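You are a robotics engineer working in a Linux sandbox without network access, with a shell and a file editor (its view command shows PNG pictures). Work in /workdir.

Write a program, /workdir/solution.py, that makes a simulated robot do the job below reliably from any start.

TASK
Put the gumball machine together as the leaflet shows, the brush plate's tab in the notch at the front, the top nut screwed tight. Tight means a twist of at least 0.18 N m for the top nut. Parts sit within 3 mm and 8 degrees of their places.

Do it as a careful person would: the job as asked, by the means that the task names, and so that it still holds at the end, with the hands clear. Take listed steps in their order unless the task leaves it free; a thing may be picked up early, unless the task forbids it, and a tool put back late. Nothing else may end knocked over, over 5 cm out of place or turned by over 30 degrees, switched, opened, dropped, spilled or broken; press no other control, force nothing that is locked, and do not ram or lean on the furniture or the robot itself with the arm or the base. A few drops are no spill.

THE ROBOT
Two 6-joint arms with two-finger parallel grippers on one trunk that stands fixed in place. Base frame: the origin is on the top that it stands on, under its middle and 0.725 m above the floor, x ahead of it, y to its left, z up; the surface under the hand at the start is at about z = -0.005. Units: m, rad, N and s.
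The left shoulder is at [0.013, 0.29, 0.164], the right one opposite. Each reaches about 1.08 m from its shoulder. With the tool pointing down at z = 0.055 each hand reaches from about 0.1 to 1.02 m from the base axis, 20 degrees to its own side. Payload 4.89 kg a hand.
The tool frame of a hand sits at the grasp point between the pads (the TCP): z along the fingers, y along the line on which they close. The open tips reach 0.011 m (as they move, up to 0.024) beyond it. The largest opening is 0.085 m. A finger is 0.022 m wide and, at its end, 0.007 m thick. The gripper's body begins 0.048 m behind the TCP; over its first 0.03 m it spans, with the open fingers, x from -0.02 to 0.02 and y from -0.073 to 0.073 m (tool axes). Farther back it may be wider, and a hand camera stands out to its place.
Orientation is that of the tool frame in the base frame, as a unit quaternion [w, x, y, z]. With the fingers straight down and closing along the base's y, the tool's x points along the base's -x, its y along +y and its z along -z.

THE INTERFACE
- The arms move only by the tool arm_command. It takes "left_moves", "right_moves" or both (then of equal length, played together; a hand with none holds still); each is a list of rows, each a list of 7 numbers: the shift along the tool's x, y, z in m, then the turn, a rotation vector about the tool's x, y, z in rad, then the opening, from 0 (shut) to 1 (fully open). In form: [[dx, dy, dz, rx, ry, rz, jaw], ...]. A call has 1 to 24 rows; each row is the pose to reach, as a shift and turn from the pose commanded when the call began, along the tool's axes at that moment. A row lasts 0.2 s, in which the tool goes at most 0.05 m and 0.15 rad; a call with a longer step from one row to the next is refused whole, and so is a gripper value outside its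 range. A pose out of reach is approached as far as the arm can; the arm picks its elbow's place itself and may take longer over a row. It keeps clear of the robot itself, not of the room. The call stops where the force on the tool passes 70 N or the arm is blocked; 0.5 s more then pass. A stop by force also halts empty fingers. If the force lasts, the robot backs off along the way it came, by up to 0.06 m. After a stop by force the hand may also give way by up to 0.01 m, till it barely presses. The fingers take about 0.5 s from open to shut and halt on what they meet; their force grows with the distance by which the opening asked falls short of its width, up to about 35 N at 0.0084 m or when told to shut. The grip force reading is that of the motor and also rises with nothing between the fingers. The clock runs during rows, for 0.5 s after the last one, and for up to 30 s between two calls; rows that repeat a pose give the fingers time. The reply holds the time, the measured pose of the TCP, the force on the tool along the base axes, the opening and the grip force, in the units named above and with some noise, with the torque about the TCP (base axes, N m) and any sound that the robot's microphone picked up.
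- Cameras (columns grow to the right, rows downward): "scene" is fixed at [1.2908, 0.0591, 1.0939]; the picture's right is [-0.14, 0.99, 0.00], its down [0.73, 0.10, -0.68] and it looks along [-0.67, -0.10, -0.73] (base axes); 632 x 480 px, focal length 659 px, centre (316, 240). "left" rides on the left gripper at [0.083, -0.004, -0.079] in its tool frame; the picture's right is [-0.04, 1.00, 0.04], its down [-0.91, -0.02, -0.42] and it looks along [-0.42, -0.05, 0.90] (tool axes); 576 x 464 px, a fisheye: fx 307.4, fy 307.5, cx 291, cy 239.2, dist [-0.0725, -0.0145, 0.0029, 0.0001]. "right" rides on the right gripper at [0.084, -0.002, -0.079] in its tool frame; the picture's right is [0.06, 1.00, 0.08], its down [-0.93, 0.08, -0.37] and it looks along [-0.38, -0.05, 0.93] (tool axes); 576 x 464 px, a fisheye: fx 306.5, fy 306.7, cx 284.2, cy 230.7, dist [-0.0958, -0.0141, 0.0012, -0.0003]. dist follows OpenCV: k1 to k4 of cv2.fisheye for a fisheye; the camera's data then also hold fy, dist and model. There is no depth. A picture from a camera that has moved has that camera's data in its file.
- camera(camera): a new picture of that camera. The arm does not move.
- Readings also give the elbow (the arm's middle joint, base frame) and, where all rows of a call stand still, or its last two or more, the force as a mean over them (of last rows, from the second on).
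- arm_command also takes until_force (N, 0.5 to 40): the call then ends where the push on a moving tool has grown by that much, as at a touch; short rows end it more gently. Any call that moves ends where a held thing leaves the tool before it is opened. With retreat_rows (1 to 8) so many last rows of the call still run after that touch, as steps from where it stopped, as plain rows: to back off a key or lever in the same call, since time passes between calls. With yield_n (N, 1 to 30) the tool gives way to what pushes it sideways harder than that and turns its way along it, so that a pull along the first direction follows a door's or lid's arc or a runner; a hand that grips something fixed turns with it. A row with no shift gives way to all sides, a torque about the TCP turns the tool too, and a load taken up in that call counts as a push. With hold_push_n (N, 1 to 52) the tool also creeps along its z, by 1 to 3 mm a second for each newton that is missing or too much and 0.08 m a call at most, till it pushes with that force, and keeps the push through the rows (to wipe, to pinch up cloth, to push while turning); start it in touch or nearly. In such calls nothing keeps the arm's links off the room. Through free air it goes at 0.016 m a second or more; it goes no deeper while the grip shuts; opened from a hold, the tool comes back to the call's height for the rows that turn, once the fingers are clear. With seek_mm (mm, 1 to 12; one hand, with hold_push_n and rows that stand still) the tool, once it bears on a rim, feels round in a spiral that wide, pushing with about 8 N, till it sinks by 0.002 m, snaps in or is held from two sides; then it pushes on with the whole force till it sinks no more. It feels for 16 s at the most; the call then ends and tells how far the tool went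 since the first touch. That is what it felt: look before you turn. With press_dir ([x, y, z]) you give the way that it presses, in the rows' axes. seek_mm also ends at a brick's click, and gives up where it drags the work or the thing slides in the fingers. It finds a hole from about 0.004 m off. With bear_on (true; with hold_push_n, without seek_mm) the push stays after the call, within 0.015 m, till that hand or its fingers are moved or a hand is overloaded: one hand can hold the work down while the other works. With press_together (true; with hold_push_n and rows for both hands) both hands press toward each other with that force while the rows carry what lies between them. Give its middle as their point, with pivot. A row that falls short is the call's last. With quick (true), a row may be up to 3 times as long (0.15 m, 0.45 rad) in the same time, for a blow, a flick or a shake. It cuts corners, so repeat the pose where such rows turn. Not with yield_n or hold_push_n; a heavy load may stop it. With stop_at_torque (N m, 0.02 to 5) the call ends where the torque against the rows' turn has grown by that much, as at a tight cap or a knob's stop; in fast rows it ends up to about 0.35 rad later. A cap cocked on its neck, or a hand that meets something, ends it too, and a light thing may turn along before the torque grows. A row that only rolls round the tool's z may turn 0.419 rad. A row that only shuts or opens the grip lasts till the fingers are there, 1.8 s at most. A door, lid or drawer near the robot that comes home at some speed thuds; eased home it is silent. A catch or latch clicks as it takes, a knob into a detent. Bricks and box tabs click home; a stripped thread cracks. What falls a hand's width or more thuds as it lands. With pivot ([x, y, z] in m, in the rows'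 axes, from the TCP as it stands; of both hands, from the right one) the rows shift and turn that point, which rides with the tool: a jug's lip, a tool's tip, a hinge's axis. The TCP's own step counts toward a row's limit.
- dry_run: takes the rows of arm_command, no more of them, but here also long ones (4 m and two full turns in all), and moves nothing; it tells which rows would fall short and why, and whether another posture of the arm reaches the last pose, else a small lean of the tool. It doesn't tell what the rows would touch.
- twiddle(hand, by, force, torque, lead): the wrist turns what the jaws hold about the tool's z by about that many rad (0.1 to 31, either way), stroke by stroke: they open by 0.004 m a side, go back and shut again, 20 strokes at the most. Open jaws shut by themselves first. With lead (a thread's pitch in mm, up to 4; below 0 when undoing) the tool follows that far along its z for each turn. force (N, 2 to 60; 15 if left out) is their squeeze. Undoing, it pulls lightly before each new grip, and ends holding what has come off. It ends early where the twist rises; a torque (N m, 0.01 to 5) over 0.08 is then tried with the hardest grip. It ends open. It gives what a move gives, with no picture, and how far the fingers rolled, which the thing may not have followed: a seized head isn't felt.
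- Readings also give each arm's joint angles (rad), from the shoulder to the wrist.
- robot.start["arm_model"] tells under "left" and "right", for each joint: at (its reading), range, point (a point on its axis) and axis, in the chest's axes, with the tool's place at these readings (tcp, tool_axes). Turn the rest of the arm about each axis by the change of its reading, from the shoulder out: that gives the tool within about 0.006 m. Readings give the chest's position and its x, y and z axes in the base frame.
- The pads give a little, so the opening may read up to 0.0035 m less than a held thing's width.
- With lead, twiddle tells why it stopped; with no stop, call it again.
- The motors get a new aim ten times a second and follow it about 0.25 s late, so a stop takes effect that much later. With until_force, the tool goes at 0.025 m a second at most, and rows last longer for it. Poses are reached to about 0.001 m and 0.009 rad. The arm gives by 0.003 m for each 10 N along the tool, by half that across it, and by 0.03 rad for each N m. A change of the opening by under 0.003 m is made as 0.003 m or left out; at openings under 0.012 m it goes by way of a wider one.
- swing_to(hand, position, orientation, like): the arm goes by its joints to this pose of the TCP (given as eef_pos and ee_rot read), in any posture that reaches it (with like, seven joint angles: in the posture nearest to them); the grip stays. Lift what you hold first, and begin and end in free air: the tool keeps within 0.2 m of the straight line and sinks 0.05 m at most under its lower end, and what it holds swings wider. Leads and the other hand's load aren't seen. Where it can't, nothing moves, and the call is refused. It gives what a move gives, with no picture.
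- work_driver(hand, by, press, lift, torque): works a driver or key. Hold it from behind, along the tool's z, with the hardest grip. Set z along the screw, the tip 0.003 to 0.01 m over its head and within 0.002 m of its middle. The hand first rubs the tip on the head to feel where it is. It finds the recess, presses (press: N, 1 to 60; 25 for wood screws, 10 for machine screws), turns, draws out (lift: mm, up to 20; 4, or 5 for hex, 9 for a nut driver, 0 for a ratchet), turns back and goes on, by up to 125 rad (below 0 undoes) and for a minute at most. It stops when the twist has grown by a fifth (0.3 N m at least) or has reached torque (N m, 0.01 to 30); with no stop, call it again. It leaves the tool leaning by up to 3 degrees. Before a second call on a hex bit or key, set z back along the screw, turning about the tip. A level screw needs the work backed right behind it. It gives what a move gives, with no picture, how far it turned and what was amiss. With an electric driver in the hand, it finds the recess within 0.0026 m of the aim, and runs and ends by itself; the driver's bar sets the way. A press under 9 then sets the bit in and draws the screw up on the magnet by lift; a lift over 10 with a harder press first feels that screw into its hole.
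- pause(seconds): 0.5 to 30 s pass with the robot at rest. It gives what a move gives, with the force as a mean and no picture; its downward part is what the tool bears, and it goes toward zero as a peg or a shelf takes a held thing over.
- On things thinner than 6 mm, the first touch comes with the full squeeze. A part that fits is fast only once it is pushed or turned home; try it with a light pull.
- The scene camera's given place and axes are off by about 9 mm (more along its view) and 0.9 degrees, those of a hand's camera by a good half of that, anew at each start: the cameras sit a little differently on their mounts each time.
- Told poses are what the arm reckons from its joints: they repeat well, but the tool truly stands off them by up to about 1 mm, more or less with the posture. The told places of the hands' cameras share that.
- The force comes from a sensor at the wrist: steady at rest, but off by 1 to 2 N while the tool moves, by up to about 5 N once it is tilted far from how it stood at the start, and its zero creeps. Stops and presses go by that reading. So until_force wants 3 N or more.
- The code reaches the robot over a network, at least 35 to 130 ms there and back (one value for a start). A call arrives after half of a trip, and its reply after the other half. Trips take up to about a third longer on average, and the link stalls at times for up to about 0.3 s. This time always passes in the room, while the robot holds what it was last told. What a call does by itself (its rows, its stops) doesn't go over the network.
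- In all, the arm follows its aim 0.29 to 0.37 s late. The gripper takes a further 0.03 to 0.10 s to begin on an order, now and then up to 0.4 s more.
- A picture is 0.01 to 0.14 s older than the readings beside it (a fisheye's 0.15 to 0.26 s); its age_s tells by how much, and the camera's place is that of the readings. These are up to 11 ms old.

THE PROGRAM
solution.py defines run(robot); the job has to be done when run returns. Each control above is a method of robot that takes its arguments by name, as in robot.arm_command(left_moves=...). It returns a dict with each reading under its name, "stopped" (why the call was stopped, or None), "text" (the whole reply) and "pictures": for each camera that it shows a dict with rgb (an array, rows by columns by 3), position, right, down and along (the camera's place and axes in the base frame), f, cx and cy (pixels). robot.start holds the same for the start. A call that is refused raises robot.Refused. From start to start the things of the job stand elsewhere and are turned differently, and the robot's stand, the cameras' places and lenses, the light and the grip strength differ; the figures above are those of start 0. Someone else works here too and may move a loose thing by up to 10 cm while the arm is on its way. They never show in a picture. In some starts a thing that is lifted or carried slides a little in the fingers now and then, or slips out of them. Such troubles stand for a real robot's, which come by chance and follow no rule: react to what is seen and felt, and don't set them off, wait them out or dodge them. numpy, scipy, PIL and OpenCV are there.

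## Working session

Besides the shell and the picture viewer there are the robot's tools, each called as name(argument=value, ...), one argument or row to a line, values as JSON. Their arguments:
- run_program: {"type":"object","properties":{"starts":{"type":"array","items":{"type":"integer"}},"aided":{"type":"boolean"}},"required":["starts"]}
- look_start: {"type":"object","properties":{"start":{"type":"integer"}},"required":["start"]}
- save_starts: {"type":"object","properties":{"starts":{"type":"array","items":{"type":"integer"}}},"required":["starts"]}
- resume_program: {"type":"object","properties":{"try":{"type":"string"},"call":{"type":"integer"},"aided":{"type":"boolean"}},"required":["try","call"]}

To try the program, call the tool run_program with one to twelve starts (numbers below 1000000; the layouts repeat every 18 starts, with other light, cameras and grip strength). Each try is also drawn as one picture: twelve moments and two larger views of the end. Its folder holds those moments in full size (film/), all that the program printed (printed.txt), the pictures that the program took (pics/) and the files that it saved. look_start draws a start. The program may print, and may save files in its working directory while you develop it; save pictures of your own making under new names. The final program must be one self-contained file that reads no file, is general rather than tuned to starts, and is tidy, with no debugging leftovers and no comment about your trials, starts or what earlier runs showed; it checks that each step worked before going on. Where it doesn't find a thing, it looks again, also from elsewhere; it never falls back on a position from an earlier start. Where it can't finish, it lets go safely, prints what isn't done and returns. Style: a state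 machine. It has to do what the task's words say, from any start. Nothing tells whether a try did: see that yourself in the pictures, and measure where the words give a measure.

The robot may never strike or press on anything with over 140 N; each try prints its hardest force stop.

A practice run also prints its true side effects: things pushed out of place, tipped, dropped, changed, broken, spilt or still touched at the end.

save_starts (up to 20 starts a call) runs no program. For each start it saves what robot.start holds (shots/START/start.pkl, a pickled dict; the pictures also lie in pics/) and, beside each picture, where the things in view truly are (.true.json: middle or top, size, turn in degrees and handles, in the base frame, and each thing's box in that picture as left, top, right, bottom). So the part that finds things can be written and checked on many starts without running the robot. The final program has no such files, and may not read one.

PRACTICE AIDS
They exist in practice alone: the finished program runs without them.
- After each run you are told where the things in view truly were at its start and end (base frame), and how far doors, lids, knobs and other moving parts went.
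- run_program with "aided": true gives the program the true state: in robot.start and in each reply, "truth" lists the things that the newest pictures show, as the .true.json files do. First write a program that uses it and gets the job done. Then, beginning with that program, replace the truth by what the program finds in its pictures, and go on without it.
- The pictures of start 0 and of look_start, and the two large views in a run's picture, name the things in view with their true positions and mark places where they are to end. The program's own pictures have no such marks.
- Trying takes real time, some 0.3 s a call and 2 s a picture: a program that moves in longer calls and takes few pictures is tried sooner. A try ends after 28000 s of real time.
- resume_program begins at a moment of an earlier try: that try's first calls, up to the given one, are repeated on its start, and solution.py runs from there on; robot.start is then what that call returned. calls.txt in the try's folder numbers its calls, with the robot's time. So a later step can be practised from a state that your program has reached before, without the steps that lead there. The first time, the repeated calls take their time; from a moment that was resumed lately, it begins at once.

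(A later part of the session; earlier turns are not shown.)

View /tmp/v.png

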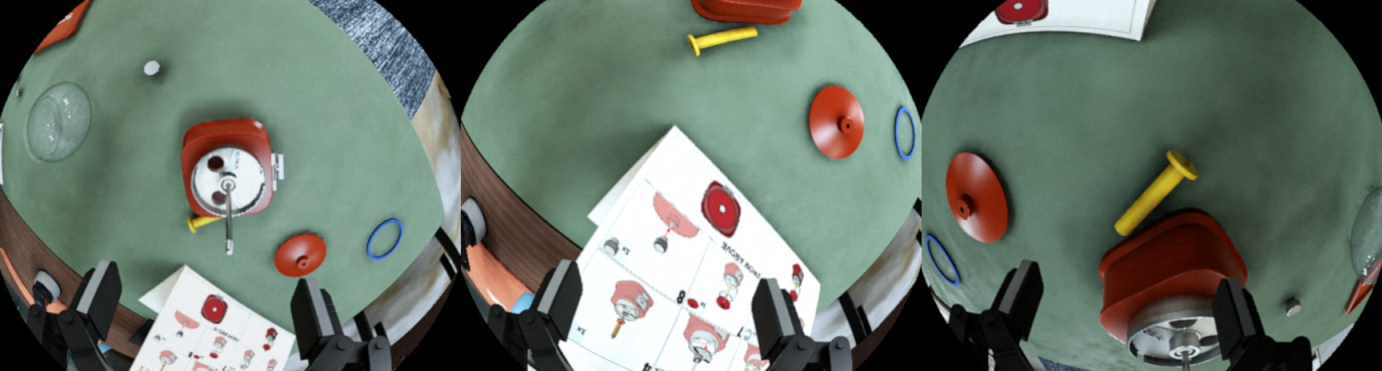

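```bash
cd /workdir && for p in '08[0-4]' '08[6-9]'; do python dev/t_force2.py "$p" | sed 's/n\([0-9]\)/n \1/' | awk '{printf "%s/%s ",$4,$8} END{print ""}'; done; cat src/c_hand.py; sed -n 1,30p src/e_parts.py
```

```text
9/223.9 2/223.4 1/222.1 1/222.3 4/220.0 1/222.2 1/223.6 1/221.6 1/223.4 1/221.1 2/222.1 2/223.2 1/222.7 2/223.9 2/222.6 2/223.5 1/222.0 2/223.5 1/224.1 1/223.4 1/221.8 13/221.8 20/223.8 32/225.7 8/223.7 4/224.0 27/226.5 
5/223.1 1/221.9 6/220.4 1/221.5 1/221.9 2/222.1 1/222.4 2/224.2 1/222.9 3/221.8 1/223.8 2/223.9 1/221.3 1/221.7 2/224.8 2/223.0 1/222.7 32/227.6 32/226.4 1/223.7 1/222.1 1/222.1 1/224.1 1/223.0 1/224.0 1/224.1 1/224.2 1/223.6 1/223.1 

# ---------------------------------------------------------------------------------------------
# The hands
# ---------------------------------------------------------------------------------------------

class Link:
    """The way to the robot; it keeps the newest readings."""

    def __init__(self, robot):
        self.robot, self.readings = robot, robot.start

    def call(self, control, **arguments):
        try:
            reply = getattr(self.robot, control)(**arguments)
        except self.robot.Refused as refusal:
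            raise Trouble(f"{control} was refused: {refusal}") from refusal
        if "left_eef_pos" in reply:
            self.readings = reply
        return reply


class Hand:
    """One arm with its gripper and camera; load is the thing that it holds, in the tool frame."""

    ROWS_PER_CALL = 24

    def __init__(self, link, side):
        self.link, self.side = link, side
        self.arm = Kinematics(side, link.readings)
        self.opening = MAX_OPENING
        self.load = None
        self.mount = inverse(self.pose()) @ told_pose(link.readings["pictures"][side])
        self.lens = Lens(link.readings["pictures"][side])

    def read(self, name):
        return np.array(self.link.readings[f"{self.side}_{name}"], float)

    def pose(self):
        return frame(self.read("eef_pos"), Rotation.from_quat(np.roll(self.read("ee_rot"), -1)).as_matrix())

    def joints(self):
        return np.delete(self.read("joint angles"), 2)

    def stance(self):
        return min((self.arm.stance_of(self.pose(), backward) for backward in (False, True)),
                   key=lambda stance: abs(wrap(self.arm.mirror * stance[SWING] - self.joints()[0])))

    def shut(self):
        return self.read("width") < 0.0015

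    def carried(self):
        """The load in the base frame."""
        return replace(self.load, pose=self.pose() @ self.load.pose)

    def shape(self, opening=None):
        return hand_balls(self.read("width") if opening is None else opening, self.mount[:3, 3])

    def load_shape(self):
        return self.load.balls() if self.load else np.zeros((0, 4))

    def balls(self):
        """Balls (x, y, z, radius) that cover the arm with its foot and its load."""
        centres, radii = self.arm.balls(self.stance()[None], np.concatenate([self.shape(), self.load_shape()]))
        foot = [(*self.arm.shoulder[:2], 0.1, 0.07), (*self.arm.shoulder[:2], 0.03, 0.09)]
        return np.concatenate([foot, np.column_stack([centres[0], radii])])

    def rows(self, poses):
        steps = [inverse(self.pose()) @ pose for pose in poses]
        return [[*map(float, step[:3, 3]), *map(float, rotation_vector(step[:3, :3])),
                 float(self.opening / MAX_OPENING)] for step in steps]

    def play(self, poses, **options):
        """Go through the poses, one to a row; whether a stop that the options ask for ended it early."""
        for batch in np.array_split(np.array(poses), -(-len(poses) // self.ROWS_PER_CALL)):
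            stopped = self.link.call("arm_command", **{f"{self.side}_moves": self.rows(batch)}, **options)["stopped"]
            if self.load and self.shut():
                raise Trouble(f"the {self.load.part.name} slipped out of the fingers")
            if stopped and not options:
                raise Trouble(stopped)
            if stopped:
                return True
            give = 0.012 + 0.0005 * options.get("until_force", 0)
            if length(self.pose()[:3, 3] - batch[-1][:3, 3]) > give and "hold_push_n" not in options:
                raise Trouble(f"the {self.side} arm fell short")
        return False

    def line_to(self, goal, speed=0.1):
        start = self.pose()
        shift, turn = goal[:3, 3] - start[:3, 3], rotation_vector(goal[:3, :3] @ start[:3, :3].T)
        count = int(max(length(shift) / (0.2 * speed), length(turn) / 0.1)) + 1
        return [frame(start[:3, 3] + share * shift, rotation(share * turn) @ start[:3, :3])
                for share in np.arange(1, count + 1) / count]

    def move(self, goal, speed=0.1, rest=0, **options):
        """Go to a pose in a straight line, and rest there for so many rows."""
        return self.play(self.line_to(goal, speed) + [goal] * rest, **options)

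    def feel(self, shift, force):
        """Move slowly by the shift; whether a push of that force ended the move early."""
        speed = max(0.012, length(shift) / 4.6)
        return self.move(shifted(self.pose(), shift), speed, until_force=force)

    def stances_for(self, places):
        """The stances that bring the load's foot to these places (x, y, z, the hand's yaw and lean)."""
        yaws, leans = places[:, 3], places[:, 4]
        return self.arm.stance(places[:, :3] - tool_axes(yaws, leans) @ self.load.position, yaws, leans)

    def follow(self, path, to_stances=np.asarray):
        """Go along a path, slowing to a rest at each corner; a hand that is rolled aside is first set straight."""
        poses, speed = self.line_to(self.arm.pose(to_stances(np.array(path))[0])), 0.13 if self.load else 0.2
        for first, second in itertools.pairwise(path):
            stances = to_stances(np.linspace(first, second, 21))
            tcp, axes = self.arm.tool(stances)
            turns = rotation_vector(axes[1:] @ axes[:-1].transpose(0, 2, 1))
            count = int(20 * max(length(np.diff(tcp, axis=0)).max() / (0.2 * speed),
                                 length(turns).max() / (0.65 * speed),
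                                 np.abs(np.diff(stances[:, SWING])).max() / (0.5 * speed))) + 1
            shares = np.cumsum([0.5] + [1] * (count - 1) + [0.35, 0.15, 0]) / count
            poses += map(self.arm.pose, to_stances(first + np.outer(shares, second - first)))
        self.play(poses + poses[-1:])

    def swing_to(self, stance):
        pose = self.arm.pose(stance)
        self.link.call("swing_to", hand=self.side, position=pose[:3, 3].tolist(),
                       orientation=np.roll(Rotation.from_matrix(pose[:3, :3]).as_quat(), 1).tolist(),
                       like=np.insert(self.arm.joints(stance[None])[0][0], 2, 0).tolist())

    def grip(self, opening):
        """Ask for an opening; the opening that the fingers reach."""
        self.opening = float(np.clip(opening, 0, MAX_OPENING))
        self.play([self.pose()] * 2)
        return float(self.read("width"))



# ---------------------------------------------------------------------------------------------
# The parts' outlines, and their fit to pictures
#
# Sizes here are in mm, for a machine of scale 1; the true scale is found at each start. A part's
# frame lies on its axis at its foot, with z up and x toward the front (notch, tab).
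# ---------------------------------------------------------------------------------------------

def circle(radius, squareness=2, corners=25):
    """A contour round the axis; a radius below zero makes it that of a hole."""
    ring = heading(np.sign(radius) * np.linspace(0, 2 * np.pi, int(np.clip(abs(radius) * 2.5, corners, 73))))[:, :2]
    return abs(radius) * ring / np.linalg.norm(ring, squareness, axis=1, keepdims=True)


def polyline(*corners, step=3):
    legs = [np.linspace(first, last, int(length(np.subtract(last, first)) / step) + 2)[:-1]
            for first, last in zip(corners, corners[1:])]
    return np.concatenate(legs + [corners[-1:]])


def arc(radius, first, last):
    return radius * heading(np.linspace(first, last, int((last - first) / 4) + 2) * DEG)[:, :2]


def at_height(contour, height):
    return np.column_stack([contour, np.full(len(contour), height)])


@dataclass
```

```bash
cd /workdir && ls src dev bak && wc -l src/*.py && cat src/g_bench.py
```

```text
bak:
solution_062.py
solution_073.py
solution_083.py
solution_087.py
src_041
src_043
src_045
src_046
src_046pre
src_062
src_064
src_070
src_073
src_076
src_081
src_085
src_087

dev:
brief.sh
build.sh
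cam0.py
cl.sh
dims.py
ed.py
fall.sh
harness.py
heights.py
leant.py
mini.py
mktruth.py
mont.py
off.py
p_fall.py
p_flip.py
p_flip2.py
p_lean.py
p_mast.py
p_over.py
p_sh.py
p_watch.py
pics.py
probe_around.py
seg.sh
short.sh
t_746.py
t_749.py
t_753.py
t_753b.py
t_753c.py
t_760.py
t_all.py
t_bare.py
t_drift.py
t_find.py
t_force.py
t_force2.py
t_gask.py
t_globe.py
t_globe0.py
t_globe2.py
t_hold.py
t_holds.py
t_insp.py
t_leaf.py
t_mast.py
t_moved.py
t_none.py
t_nut.py
t_nut2.py
t_nut3.py
t_nut4.py
t_nut5.py
t_nut6.py
t_nut7.py
t_plan.py
t_plate2.py
t_press.py
t_relay.py
t_right.py
t_route.py
t_sits.py
t_stuck.py
t_taps.py
t_up.py
touch.py
truth.json
unused.py
wrap.py

src:
a_head.py
b_plan.py
c_hand.py
d_view.py
e_parts.py
f_find.py
g_bench.py
h_grips.py
i_job.py
   103 src/a_head.py
   298 src/b_plan.py
   133 src/c_hand.py
   289 src/d_view.py
   358 src/e_parts.py
   214 src/f_find.py
   276 src/g_bench.py
   253 src/h_grips.py
   579 src/i_job.py
  2503 total


# ---------------------------------------------------------------------------------------------
# The bench: what stands where, and how the arms get about
# ---------------------------------------------------------------------------------------------

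PARTS = (WHEEL, PLATE, SLEEVE, GASKET, GLOBE, LID, NUT)
HIGH_WRIST, HOVER, LOW = 0.66, 0.1, 0.04
WORK_RADIUS, TALLEST = 0.53, 0.28       # farther from the base, things so tall may stand unseen
ARMS_APART = 0.01                       # the robot lets its arms come no closer


class Bench:
    """things holds the base and the parts on the table; built lists those on the machine.

    Parts that were handled may have fallen over.
    """

    def __init__(self, robot):
        self.link = Link(robot)
        self.hands = [Hand(self.link, side) for side in ("left", "right")]
        self.scale, self.table = 1.06, -0.005
        self.things, self.handled, self.built, self.leaflets, self.overview = {}, set(), [], [], []

    def other(self, hand):
        return self.hands[hand is self.hands[0]]

    def view(self, hand, picture, close=False):
        """With close, the view is of what is at the fingers: the arms can only be behind that."""
        balls = np.concatenate([hand.balls()[:2 + len(ARM_BALLS)], self.other(hand).balls(), MAST_BALLS])
        fingers = [apply(hand.pose(), corners) for corners in finger_solids(hand.read("width"))]
        return View(picture, hand.lens, balls[:0 if close else None], fingers)

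    def look(self, hand, close=False):
        return self.view(hand, self.link.call("camera", camera=hand.side)["pictures"][hand.side], close)

    # Moving

    def space(self, hand, close_to=(), other=True):
        """The room for a hand that is to come close to some parts; without other, that arm can make way."""
        posts = [(*thing.post(), part in close_to or thing.part in close_to)
                 for part, thing in self.things.items() if part is not BASE]
        if BASE in self.things:
            base = self.things[BASE]
            posts += [(*base.position[:2], radius * self.scale * MM, base.point(height)[2], BASE in close_to)
                      for radius, height in [(80, 70), (48, 98), (8, 232)] + [(67, 200)] * (GASKET in self.built)]
        balls = self.other(hand).balls()[:None if other else 3]
        balls[3:, 3] += ARMS_APART
        return Space(hand.arm, hand.stance()[SWING], hand.shape(), hand.load_shape(), self.table, posts,
                     [leaflet.planes() for leaflet in self.leaflets], balls)

    def travel(self, hand, stance, close_to=()):
        path = self.space(hand, close_to).path(hand.stance(), stance)
        if path is None:
            raise Trouble(f"no free way for the {hand.side} arm")
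        hand.follow(path)

    def carry(self, hand, goal, keep_off):
        """Take the load to a tool pose: low over the table where there is room, and up only that far from it."""
        ends = hand.stance(), hand.arm.stance_of(goal)
        first, last = (np.array([*apply(hand.arm.pose(end), hand.load.position), end[SWING] + end[TURN], end[LEAN]])
                       for end in ends)
        keep_off = min(keep_off, length((first - last)[:2]))
        passable = self.space(hand, other=False).checker(*ends, 0.012)
        for height, aside, share, lean in itertools.product(
                (LOW, 0.07, 0.11, 0.16), (0, 0.6, -0.6, 1.2, -1.2), (1, 0.5, 0), (90 * DEG, 49 * DEG)):
            beside = (last[:3] + keep_off * heading(azimuth(first - last) + aside))[:2]
            level, yaw, lean = self.table + height, first[3] + share * (last - first)[3], min(lean, last[4])
            route = np.array([first, (*first[:2], level, first[3], lean), (*beside, level, yaw, lean),
                              (*beside, last[2], yaw, lean), last])
            route = route[[True, *(np.abs(np.diff(route[:-1], axis=0)).max(1) > 0.02), True]]
            stances = hand.stances_for(np.concatenate([np.linspace(*leg, 30) for leg in itertools.pairwise(route)]))
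            if passable(stances):
                self.make_way(hand, stances[::-15][::-1])
                if self.space(hand).checker(*ends, 0.012)(stances):
                    return hand.follow(route, hand.stances_for)
        self.make_way(hand, ends[1:])
        self.travel(hand, ends[1])

    def make_way(self, hand, stances):
        """Put the other arm where it leaves this hand room for these stances and the ways between them."""
        idle = self.other(hand)
        route = np.concatenate([np.linspace(*leg, 6) for leg in itertools.pairwise([hand.stance(), *stances])])
        centres, radii = hand.arm.balls(route, hand.shape())
        parked = np.array([idle.stance()] + [(swing, reach, HIGH_WRIST, idle.stance()[TURN], 0)
                                             for swing in np.arange(-2.6, 2.61, 0.13) for reach in (0.2, 0.4)])
        idle_centres, idle_radii = idle.arm.balls(parked, idle.shape())
        room = np.min(ball_gaps(idle_centres, centres.reshape(-1, 3), np.tile(radii, len(route))) - idle_radii, 1)
        space = self.space(idle)
        turning = np.linspace(parked * [0, 1, 1, 1, 1] + parked[0] * [1, 0, 0, 0, 0], parked, 12)[2:]
        free = self.space(idle, other=False).clearance(turning).min(0) > 0.02
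        worth = np.minimum(room, 0.12) - 0.03 * np.abs(parked[:, SWING] - parked[0, SWING]) - 1.0 * ~free
        for best in np.argsort(-worth)[:3]:
            if worth[best] < min(room[0], 0.12) + 0.005:
                return
            path = space.path(parked[0], parked[best])
            if path:
                return idle.follow(path)

    def room_to_unknown(self, hand, stances):
        """How far the hand keeps from whatever stands outside of the work area."""
        centres, radii = hand.arm.balls(stances, hand.shape())
        room = centres[..., 2] - self.table - TALLEST
        if BASE in self.things:
            room = np.maximum(room, WORK_RADIUS - length((centres - self.things[BASE].position)[..., :2]))
        return (room - radii)[:, len(ARM_BALLS):].min(1)

    def look_at(self, point, distance, taken=()):
        """A view of a point from above, from as far as can be from the views that were taken."""
        yaws, leans, farther = map(np.ravel, np.meshgrid(all_round(24), np.array([0, 25, 45]) * DEG, (0, 0.09, 0.22)))
        axes, options = tool_axes(yaws, leans), []
        for hand in self.hands:
            eyes = point - (distance + farther[:, None]) * (axes @ hand.mount[:3, 2])
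            stances = hand.arm.stance(eyes - axes @ hand.mount[:3, 3], yaws, leans)
            room = np.minimum(self.space(hand, other=False).clearance(stances), self.room_to_unknown(hand, stances))
            worth = 4 * np.minimum(room, 0.04) - 0.06 * length((stances - hand.stance()) * STANCE_METRES)
            worth += np.min([length(eyes - view.eye) for view in taken] or [0], 0) - 3.5 * farther
            options += [(worth[at], hand, stances[at]) for at in np.flatnonzero(room > 0.012)]
        for _, hand, stance in sorted(options, key=lambda option: -option[0])[:12:3]:
            with contextlib.suppress(Trouble):
                self.make_way(hand, [stance])
                self.travel(hand, stance)
                return self.look(hand)
        raise Trouble("no place to look from")

    # Finding

    def look_round(self):
        """Raise both hands over all that may stand on the table, look about, and calibrate the cameras."""
        views = {hand: [self.view(hand, self.link.robot.start["pictures"][hand.side])] for hand in self.hands}
        for hand in self.hands:
            start, high = hand.stance(), hand.stance()
            high[HEIGHT] = HIGH_WRIST
            upward = np.linspace(start, high, 12)
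            high[REACH] = np.clip(start[REACH], 0.3, 0.58) if start[REACH] > 0 else -0.22
            hand.follow([start, *upward[hand.arm.joints(upward)[1] > 0][-1:], high])
        for hand, own in views.items():
            stance = hand.stance()
            sense = 1 if stance[TURN] > 0 else -1
            for turn, lean in ((2.2, 40), (1.1, -5), (0, 45), (-1.1, -5), (-2.2, 40)):
                stance[[TURN, LEAN]] = sense * turn, lean * DEG
                with contextlib.suppress(Trouble):
                    self.travel(hand, stance)
                    own.append(self.look(hand))
            self.draw_in(hand)
            calibrate_aim(own)
            calibrate_place(own, hand.mount, hand.read("width"))
            for view in own:
                view.clear = view.unblocked()
            calibrate_colour(own)
        return sum(views.values(), [])

    def draw_in(self, hand):
        """Bring the hand upright and near its shoulder; an arm that reaches backward comes round to the front."""
        stance = hand.stance()
        backward = stance[REACH] < 0
        stance[[REACH, HEIGHT, LEAN]] = (-0.2, 0.74, 0) if backward else (0.35, HIGH_WRIST, 0)
        self.travel(hand, stance)
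        if backward:
            stance[REACH] = 0.2
            hand.swing_to(stance)

    def may_lie(self, part, place, tip=0.0):
        """Whether a part can be at this place, tipped over so far; only a ring lies round another part.

        The parts lie near their base unless they have rolled away. Nuts that stand farther off are not this machine's.
        """
        reach = 0.48 if part is NUT and tip % 180 == 0 else 1.2 if part in self.handled else 0.65
        apart = {other: length((thing.position - place)[:2]) for other, thing in self.things.items()
                 if other is not part and (part is not GASKET or other is BASE)}
        return (apart.get(BASE, 0) < reach
                and all(distance > other.radius * MM * (0.85 if other in (BASE, PLATE) else 1)
                        for other, distance in apart.items()))

    def on_machine(self, point):
        return length((point - self.things[BASE].position)[:2]) < 0.06

    def find(self, part, views, loose=False, where=lambda place: True):
        """Search the views for a part on the table; whether it was found."""
        found = [search(views, looks, self.scale, self.table,
                        lambda place: where(place) and self.may_lie(part, place, looks.tip), loose)
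                 for looks in [part] + (FALLEN.get(part, []) if part in self.handled else [])]
        if any(found):
            self.things[part] = max(filter(None, found), key=lambda thing: merit(thing, nearest_views(views, thing)))
        return any(found)

    def hunt(self, parts, views, middle, **limits):
        """Find these parts, looking from ever more places round the middle where they don't show."""
        spots = [middle + reach * out for reach, count in ((0, 1), (0.2, 5), (0.4, 9))
                 for out in heading(all_round(count))]

        def known(spot):
            points = spot + 0.07 * heading(all_round(12))
            return sum(np.mean(sample(view.clear * (view.paper < 0.5), view.pixels(points), cv2.INTER_NEAREST))
                       / length(view.eye - spot) ** 2 for view in views)

        missing = [part for part in parts if not self.find(part, views, **limits)]
        while missing and spots:
            spots.sort(key=lambda spot: known(spot) + 15 * length(spot - middle))
            with contextlib.suppress(Trouble):
                views.append(self.look_at(spots.pop(0), 0.36 if {BASE, GLOBE}.isdisjoint(missing) else 0.46))
                missing = [part for part in missing if not self.find(part, views, **limits)]
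        if missing:
            raise Trouble("not found: " + ", ".join(part.name for part in missing))

    def track_down(self, part, views, middle):
        """Find a part that has moved, and make sure of it in two new views."""
        tried = []
        while len(tried) < 7:
            self.hunt([part], views, middle, where=lambda place: all(length(place[:2] - old) > 0.02 for old in tried))
            found, close = self.things[part].middle, []
            tried.append(found[:2])
            while len(close) < 4:
                close.append(self.look_at(found, 0.2 + 1.5 * part.radius * MM, taken=close))
                if close[1:] and self.find(part, close[-2:], where=lambda place: length((place - found)[:2]) < 0.06):
                    return
            views = views + close
        raise Trouble(f"the {part.name} does not show clearly")

    def look_twice(self, point, distance):
        first = self.look_at(point, distance)
        return [first, self.look_at(point, distance, taken=[first])]

    def survey(self):
        views = self.look_round()
        self.leaflets = find_leaflets(views, np.array([hand.balls()[1, :3] for hand in self.hands]))
        plain = [self.things[part] for part in (BASE, WHEEL, LID, GASKET) if self.find(part, views, loose=True)]
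        if plain:
            self.scale, self.table = np.median([(thing.scale, thing.position[2]) for thing in plain], 0)
        self.find(GLOBE, views)
        self.hunt([BASE], views, np.array([0.45, 0, self.table]))
        self.overview = views + self.measure_base(views)
        self.leaflets = [replace(leaflet, table=self.table) for leaflet in self.leaflets]
        self.hunt([GLOBE, WHEEL, LID, GASKET, SLEEVE, PLATE, NUT], self.overview, self.things[BASE].position)

    def free_spots(self, part, held=None):
        """Places where the table is bare, those with much room and near the part first."""
        base, here = self.things[BASE].position, np.append((held or self.things[part]).middle[:2], self.table)
        spots = np.concatenate([centre + reach * heading(all_round(1 + int(100 * reach)))
                                for centre, reaches in ((base, (0.19, 0.24, 0.29, 0.35)), (here, (0, 0.06, 0.12)))
                                for reach in reaches])
        room = np.min([length(spots - thing.position) - other.radius * self.scale * MM
                       for other, thing in self.things.items() if other is not part], 0) - part.radius * MM
        worth = np.minimum(room, 0.1) - 0.25 * length(spots - here)
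        patch = np.concatenate([(part.radius + 35) * MM * share * heading(all_round(10)) for share in (0.2, 0.6, 1)])
        return (spots[at] for at in np.argsort(-worth) if room[at] > 0.04 and self.may_lie(part, spots[at]) and all(
            share_of(self.overview, point[None], lambda view: view.table) > 0.6 for point in spots[at] + patch))

    def measure_base(self, far_views=()):
        """Take the base's place and front from close by, the first time its size and height too; the views for it."""
        views, freedom = [], on_the_level(BASE) if self.overview else on_the_level(BASE, 0.001, 0.005)
        while len(views) < 6:
            views.append(self.look_at(self.things[BASE].point(70), 0.34, taken=views))
            base = self.things[BASE].fitted(views, freedom, 0.006)
            if base.judged(views[-1:]).agreement < 0.4:
                views = views[-1:]
                self.hunt([BASE], views, base.position)
                far_views = []
                continue
            sides = [replace(base, pose=base.pose @ upright((0, 0, 0), turn)) for turn in all_round(4)]
            chrome = [np.mean([0.5] + [1 - red for view in [*views, *far_views] for red in face_colours(side, view)])
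                      for side in sides]
            if len(views) >= 3 and np.diff(np.sort(chrome))[-1] > 0.25:
                self.things[BASE] = sides[np.argmax(chrome)]
                self.scale, self.table = base.scale, base.position[2]
                return views
        raise Trouble("the front of the base was not made out")


def face_colours(base, view):
    """Which points on the base's front are red in a view: on the coin plate, none are."""
    points = at_height(polyline((62, -15), (62, 15)), 42) * MM
    facing = unit(apply(inverse(base.pose), view.eye) - points * base.scale)[:, 0] > 0.12
    pixels = view.pixels(apply(base.sized, points))
    return np.float32(sample(view.red, pixels, cv2.INTER_NEAREST))[
        facing & (sample(view.clear, pixels, cv2.INTER_NEAREST) > 0)]
```

```bash
cd /workdir && cat src/h_grips.py
```

```text
# ---------------------------------------------------------------------------------------------
# How each part is held, and where it goes (mm at scale 1)
# ---------------------------------------------------------------------------------------------

@dataclass
class Step:
    part: Part
    holds: tuple        # each a lean of the hand (degrees) and how far the pads' lower corner passes the axis
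    width: float        # of what the pads close on
    aside: float        # of the grip from the part's axis: rings are taken by their wall
    low: float          # height of the pads' lower corner on the part
    entry: float = 0    # height on the machine at which the part's foot meets its guide
    stop: float = 0     # height down to which the hand can bring it
    seat: float = 0     # height at which it ends
    push: float = 4     # N, with which it is slid down its guide
    slack: float = 0    # so far above its stop it is safe in its guide, and may be let go
    proud: float = 5    # so far over its seat a side of it may seem to stand, by the errors of sight alone
    depth: float = 0    # how far the pads may pass its axis (of a ring, its wall) when it lies on its side
    spare: float = 16   # by so much the fingers open wider than width
    slant: float = 0    # degrees by which its upper face is turned over before it is let go


FROM_ABOVE = (0, -11)
TABLE_HOLDS = ((15, -8), FROM_ABOVE, (27, -5), (36, -2), (48, 0))
RIGHTING_LEANS = (45, -45, 52, -38, 58, -32)
BACK_OFF = 0.06         # m, by which the fingers draw out from under a part that leans on them
ROD_TOP, OVER_ROD, COLLAR_RADIUS, COLLAR_TOP, OVER_COLLAR = 227, 252, 45.1, 93.5, 107
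STEPS = [
    Step(WHEEL, ((56, 6), (50, 0)), 14, 0, 12.3, ROD_TOP, 70.3, 70.3, push=7, slack=12, proud=4.5),
    Step(PLATE, ((56, 5), (50, 0)), 24, 0, 5.5, ROD_TOP, 82, 82, slack=3.5, proud=5.5),
    Step(SLEEVE, ((31, -3), (45, 6)), 14.3, 0, 54, ROD_TOP, 98, 98, push=7, slack=14, proud=4, depth=6.5),
    Step(GASKET, ((56, 2), (42, 0), (34, -2)), 8.2, 50.3, 2, COLLAR_TOP, 91, 70.5, proud=9),
    Step(GLOBE, ((42, -1), FROM_ABOVE), 4, 48.3, 104, COLLAR_TOP, 77.7, 77.7, slack=11, proud=9, depth=15.5),
    Step(LID, ((50, 4), (35, -1), FROM_ABOVE), 23.8, 0, 20, ROD_TOP, 186, 186, push=7, slack=5),
    Step(NUT, (FROM_ABOVE,), 24, 0, 4, ROD_TOP, 222, 216.7, depth=10.5)]

# Parts that lie upside down or hang askew are pinched by a wall; low counts from their upper face, and
# with aside below zero the wall is that at their back.
PINCHES = {
    UPTURNED_WHEEL: Step(WHEEL, ((-47, 0),), 5.6, 38.5, -5, spare=7, slant=113),
    UPTURNED_PLATE: Step(PLATE, ((-47, 0),), 6.3, -10.3, -7, spare=8, slant=113),
    UPTURNED_LID: Step(LID, ((-47, 0),), 3.4, 43.2, -6, spare=10, slant=115),
    HANGING_GASKET: Step(GASKET, (FROM_ABOVE, (25, -5), (-25, -5), (45, 0), (-45, 0)), 8.2, 50.3, -6)}


@dataclass
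class Grip:
    """A way to carry a step's part.

    side tells on which side of a ring's axis the hand is; tip is how far the part leans where it is picked up.
    """
    hand: Hand
    step: Step
    hold: tuple
    side: int
    pick_yaw: float = 0.0
    place_yaw: float = 0.0
    tip: float = 0.0
    room: float = 0.0

    @property
    def lean(self):
        return self.hold[0] * DEG

    @property
    def way_out(self):
        return unit(0.7 * UP - tool_axes(self.pick_yaw, self.tip)[:, 2]) if self.step.aside else UP

    def stance(self, foot, yaw, scale, tip=0.0):
        """The stances that hold the part with its foot there; foot, yaw and tip broadcast."""
        sense, step = -1 if self.lean < 0 else 1, self.step
        corner = (-sense * PAD_HALF_WIDTH, -self.side * step.aside * scale * MM, pad_tip(step.width * scale * MM))
        place = foot + tool_axes(yaw, tip) @ (sense * self.hold[1] * MM, 0, -step.low * scale * MM)
        return self.hand.arm.stance(place - tool_axes(yaw, self.lean + tip) @ corner, yaw, self.lean + tip)

    def clearance(self, bench, close_to, stances, trim=0.0):
        """The least room along the first axis of the stances; the gripper's balls are ample, and may be trimmed."""
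        space = bench.space(self.hand, close_to, other=False)
        space.in_tool = self.hand.shape(self.step.width * MM + 0.014)
        space.in_tool[4:, 3] -= trim
        return space.clearance(stances).min(0)


def room_at(bench, grip, foot, yaws):
    """For each yaw, the least clearance of a grip at a place of the part's foot and over it; and those stances."""
    close_to, above = [grip.step.part], foot + HOVER * UP
    if bench.on_machine(foot):
        close_to, above = close_to + [BASE], bench.things[BASE].point(OVER_ROD + 15)
    stances = grip.stance(np.array([foot, above])[:, None], yaws, bench.scale)
    return grip.clearance(bench, close_to, stances), stances


def awkwardness(part, yaws):
    """What speaks against a grip from these sides of a part.

    A part on its side is best taken across its axis. Between its hub's twelve flats the brush plate rolls in
    the fingers, and in line with the hand its straight edges are hidden.
    """
    if part.tip % 180:
        skew = np.abs(np.sin(yaws))
        return np.where(skew * part.height < 41, 2 * skew, np.inf)
    return (part is PLATE) * (np.abs(np.sin(6 * yaws)) + 0.9 * (np.abs(np.cos(yaws) + 0.1) > 0.85))


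def best_grip(bench, step, source, spot=None, failed=()):
    """The best grip with which one hand takes the part from a pose to its seat, or to a spot on the table."""
    target = shifted(bench.things[BASE].pose, step.stop * bench.scale * MM * UP) if spot is None else spot
    holds = step.holds if spot is None or bench.on_machine(source[:3, 3]) else TABLE_HOLDS
    yaws, turns = yaw_of(source) + all_round(48), all_round(48)
    if step.part.period:
        turns = yaw_of(target) - yaw_of(source) + np.arange(0, 360, step.part.period) * DEG
    best, best_worth = None, -np.inf
    for hand, hold, side in itertools.product(bench.hands, holds, (1, -1) if step.aside else (0,)):
        grip = Grip(hand, step, hold, side)
        pick_room, picks = room_at(bench, grip, source[:3, 3], yaws)
        place_room, places = room_at(bench, grip, target[:3, 3], yaws + turns[0])
        ends = (np.arange(48)[:, None] + np.rint((turns - turns[0]) / (yaws[1] - yaws[0])).astype(int)) % 48
        room = np.minimum(pick_room[:, None], place_room[ends])
        pick_turn, place_turn = picks[0, :, TURN, None], places[0, ends, TURN]
        worth = (np.minimum(room, 0.035) + 4 * np.minimum(room, 0.01) + 0.1 * np.minimum(place_room[ends], 0.06)
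                 - (0.012 if spot is None else 0.001) * holds.index(hold)
                 - 0.001 * (3 * np.abs(pick_turn - place_turn) + 0.5 * pick_turn ** 2 + place_turn ** 2)
                 - 0.025 * awkwardness(step.part, all_round(48)[:, None])
                 - 0.03 * np.maximum(1 - hand.arm.joints(places[1])[0][ends, 2], 0) - 1.0 * (room < 0.001)
                 - 0.015 * sum(np.exp(-4 * wrap(yaws[:, None] - old.pick_yaw) ** 2)
                               + np.exp(-4 * wrap(yaws[:, None] + turns - old.place_yaw) ** 2)
                               for old in failed if old.hand is hand))
        pick, turn = np.unravel_index(np.argmax(worth), worth.shape)
        if room[pick, turn] >= 0.001 and worth[pick, turn] > best_worth:
            best = replace(grip, pick_yaw=yaws[pick], place_yaw=yaws[pick] + turns[turn], room=room[pick, turn])
            best_worth = worth[pick, turn]
    return best


def plan_carry(bench, step, failed):
    """A grip unlike those that failed, and the spot where the part is first set down for a better grip (or None)."""
    source = bench.things[step.part].pose
    direct = None if bench.on_machine(source[:3, 3]) else best_grip(bench, step, source, failed=failed)
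    plans = [(direct.room + 0.003 - 0.003 * len(failed), direct, None)] if direct else []
    if not direct or plans[0][0] < 0.01:
        in_place = best_grip(bench, step, source, source)
        turns = {0: [0], 120: [0, 40, -40], 360: [0, 70, -70, 140, -140]}[step.part.period] if in_place else []
        for place, turn in itertools.product(itertools.islice(bench.free_spots(step.part), 24), turns):
            spot = upright(place, yaw_of(source) + turn * DEG)
            second = best_grip(bench, step, spot)
            better = second and second.room > (0.01 if direct else 0.001)
            first = better and best_grip(bench, step, source, spot, failed)
            if first:
                plans.append((min(first.room, second.room - 0.006), first, spot))
                if plans[-1][0] > min(0.01, in_place.room - 0.002):
                    break
    if not plans:
        raise Trouble(f"no hand can take the {step.part.name} to the machine")
    return max(plans, key=lambda plan: plan[0])[1:]


def righting_grip(bench, step, thing, spots, failed=()):
    """The best grip on a part that has fallen over, with the spot on which it can stand that part up; or None.

    Either neck of the globe may come up. A nut that stands on its head is turned onto any side first.
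    """
    half, plans = step.part.middle_height * bench.scale * MM, []
    tops = {LYING_GLOBE: np.outer((1, -1), thing.pose[:3, 2]),
            UPTURNED_NUT: heading(all_round(12))}.get(thing.part, [thing.pose[:3, 2]])
    for hand, lean, side in itertools.product(bench.hands, RIGHTING_LEANS, (1, -1) if step.aside else (0,)):
        grip = Grip(hand, step, (lean, step.depth - 2 * PAD_HALF_WIDTH / MM * np.cos(lean * DEG)), side)
        places = grip.stance(spots[:, None], all_round(24), bench.scale)
        place_room = grip.clearance(bench, [step.part], [places, raised(places, HOVER)])
        for top in tops:
            yaw, tip = azimuth(-np.sign(lean) * top), -np.sign(lean) * np.arccos(top[2])
            grip = replace(grip, pick_yaw=yaw, tip=tip)
            ways = np.array([0 * UP, LOW * UP, HOVER * grip.way_out])
            picks = grip.stance(thing.middle - half * top + ways, yaw, bench.scale, tip)
            room = np.minimum(grip.clearance(bench, [step.part], picks), place_room)
            worth = (np.minimum(room, 0.025) + 4 * np.minimum(room, 0.005) + 0.2 * np.minimum(place_room, 0.04)
                     - 0.0005 * np.arange(len(spots))[:, None] - 0.001 * RIGHTING_LEANS.index(lean)
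                     - 0.001 * (abs(picks[0, TURN]) + 4 * np.abs(places[..., TURN] - picks[0, TURN])) - 1.0 * (room < 0)
                     - sum(0.015 + 0.004 * ((old.hold, old.side) == (grip.hold, side))
                           for old in failed if old.hand is hand and old.tip))
            spot, turn = np.unravel_index(np.argmax(worth), worth.shape)
            if room[spot, turn] > 0 and -48 < lean + tip / DEG < 60:
                plans.append((worth[spot, turn], replace(grip, place_yaw=all_round(24)[turn], room=room[spot, turn]),
                              upright(spots[spot])))
    return max(plans, key=lambda plan: plan[0])[1:] if plans else None


def plan_righting(bench, step, failed):
    """A grip that stands a fallen part up, or first takes it as it lies to where there is room; and the spot."""
    thing = bench.things[step.part]
    source = upright((*thing.middle[:2], bench.table), azimuth(thing.pose[:3, 2]))
    spots = np.array([*itertools.islice(bench.free_spots(step.part), 24), source[:3, 3]])
    plans = [righting_grip(bench, step, thing, spots, failed)]
    lift = replace(step, part=thing.part, low=1.5)
    if not step.aside and not (plans[0] and plans[0][0].room > 0.005) and best_grip(bench, lift, source, source):
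        for place, turn in itertools.product(spots, (0, 60, -60, 120, -120, 180)):
            yaw = yaw_of(source) + turn * DEG
            second = righting_grip(bench, step, resting(thing.part, place, yaw, bench.scale), place[None])
            first = second and second[0].room > 0.008 and best_grip(bench, lift, source, upright(place, yaw), failed)
            if first:
                plans.append((first, upright(place, yaw)))
                break
    if not any(plans):
        raise Trouble(f"no hand can stand the {step.part.name} up")
    return max(filter(None, plans), key=lambda plan: plan[0].room)


def plan_pinch(bench, thing, failed):
    """A grip on the wall of a part that lies upside down or askew; the stances in which it takes and leaves it."""
    step, plans, mm = PINCHES[thing.part], [], bench.scale * MM
    normal = thing.pose[:3, 2] * np.sign(thing.pose[2, 2])
    face, slant = thing.middle + step.part.middle_height * mm * normal, step.slant * DEG
    spots = np.array([*itertools.islice(bench.free_spots(step.part), 24)]).reshape(-1, 1, 3)
    spots += max(step.part.radius * np.sin(slant), 8) * mm * UP
    for hand, hold, side in itertools.product(bench.hands, step.holds, (1, -1)):
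        grip = Grip(hand, step, hold, side)
        places, exits = (grip.stance(spots + back * heading(all_round(24)), all_round(24), bench.scale, slant)
                         for back in (0, BACK_OFF * np.sin(slant)))
        place_room = grip.clearance(bench, [step.part], [places, raised(places, HOVER), exits, raised(exits, 0.15)])
        for out in heading(all_round(360 // (step.part.period or 15))) @ thing.pose[:3, :3].T:
            yaw = azimuth(side * out) - np.pi / 2
            grip = replace(grip, pick_yaw=yaw, tip=np.arctan2(normal @ heading(yaw), normal[2]))
            foot = face + step.aside * mm * (out - heading(azimuth(out)))
            picks = grip.stance(foot + np.outer((0, 0.02, HOVER), grip.way_out), yaw, bench.scale, grip.tip)
            room = np.minimum(grip.clearance(bench, [step.part], picks, trim=0.008), place_room)
            worth = (np.minimum(room, 0.02) + 0.2 * np.minimum(place_room, 0.04) - 1.0 * (room < 0)
                     - 0.0005 * np.arange(len(spots))[:, None] - 0.08 * out[2] ** 2
                     - 0.003 * np.abs(places[..., TURN] - picks[0, TURN])
                     - 0.01 * sum(np.exp(-4 * wrap(yaw - old.pick_yaw) ** 2) for old in failed if old.hand is hand))
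            if np.any(room > 0) and -52 < picks[0, LEAN] / DEG < 60:
                plans.append((worth.max(), grip, picks, places.reshape(-1, 5)[np.argmax(worth)]))
    if not plans:
        raise Trouble(f"no hand can pinch the {step.part.name}")
    return max(plans, key=lambda plan: plan[0])[1:]


def plan_press(bench):
    """A hand, and the stances that take its shut fingers half way round the collar, just above it."""
    base, lean, way = bench.things[BASE], -14 * DEG, np.linspace(-1, 1, 24)
    sides, plans = all_round(24)[:, None] + way * np.pi / 2, []
    for hand, skew in itertools.product(bench.hands, np.array([0, 20, 40]) * DEG):
        yaws, gaps = sides - skew * way, 0.0025 + 0.007 * np.abs(np.sin(skew * way))[:, None]
        tips = base.point(OVER_COLLAR) - (COLLAR_RADIUS * bench.scale * MM + gaps) * heading(sides)
        arcs = hand.arm.stance(tips - tool_axes(yaws, lean) @ (-PAD_HALF_WIDTH, 0, PAD_TIP), yaws, lean)
        space = bench.space(hand, [BASE], other=False)
        space.in_tool = hand.shape(0)
        room = space.clearance([raised(arcs, rise) for rise in (-0.033, 0.16)]).min((0, 2))
        plans += [(min(room[at], 0.025) - 0.01 * skew - 0.004 * length((arc[0] - hand.stance()) * STANCE_METRES),
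                   hand, arc) for at in np.flatnonzero(room > 0) for arc in (arcs[at], arcs[at, ::-1])]
    if not plans:
        raise Trouble("no room to press the gasket")
    return max(plans, key=lambda plan: plan[0])[1:]
```

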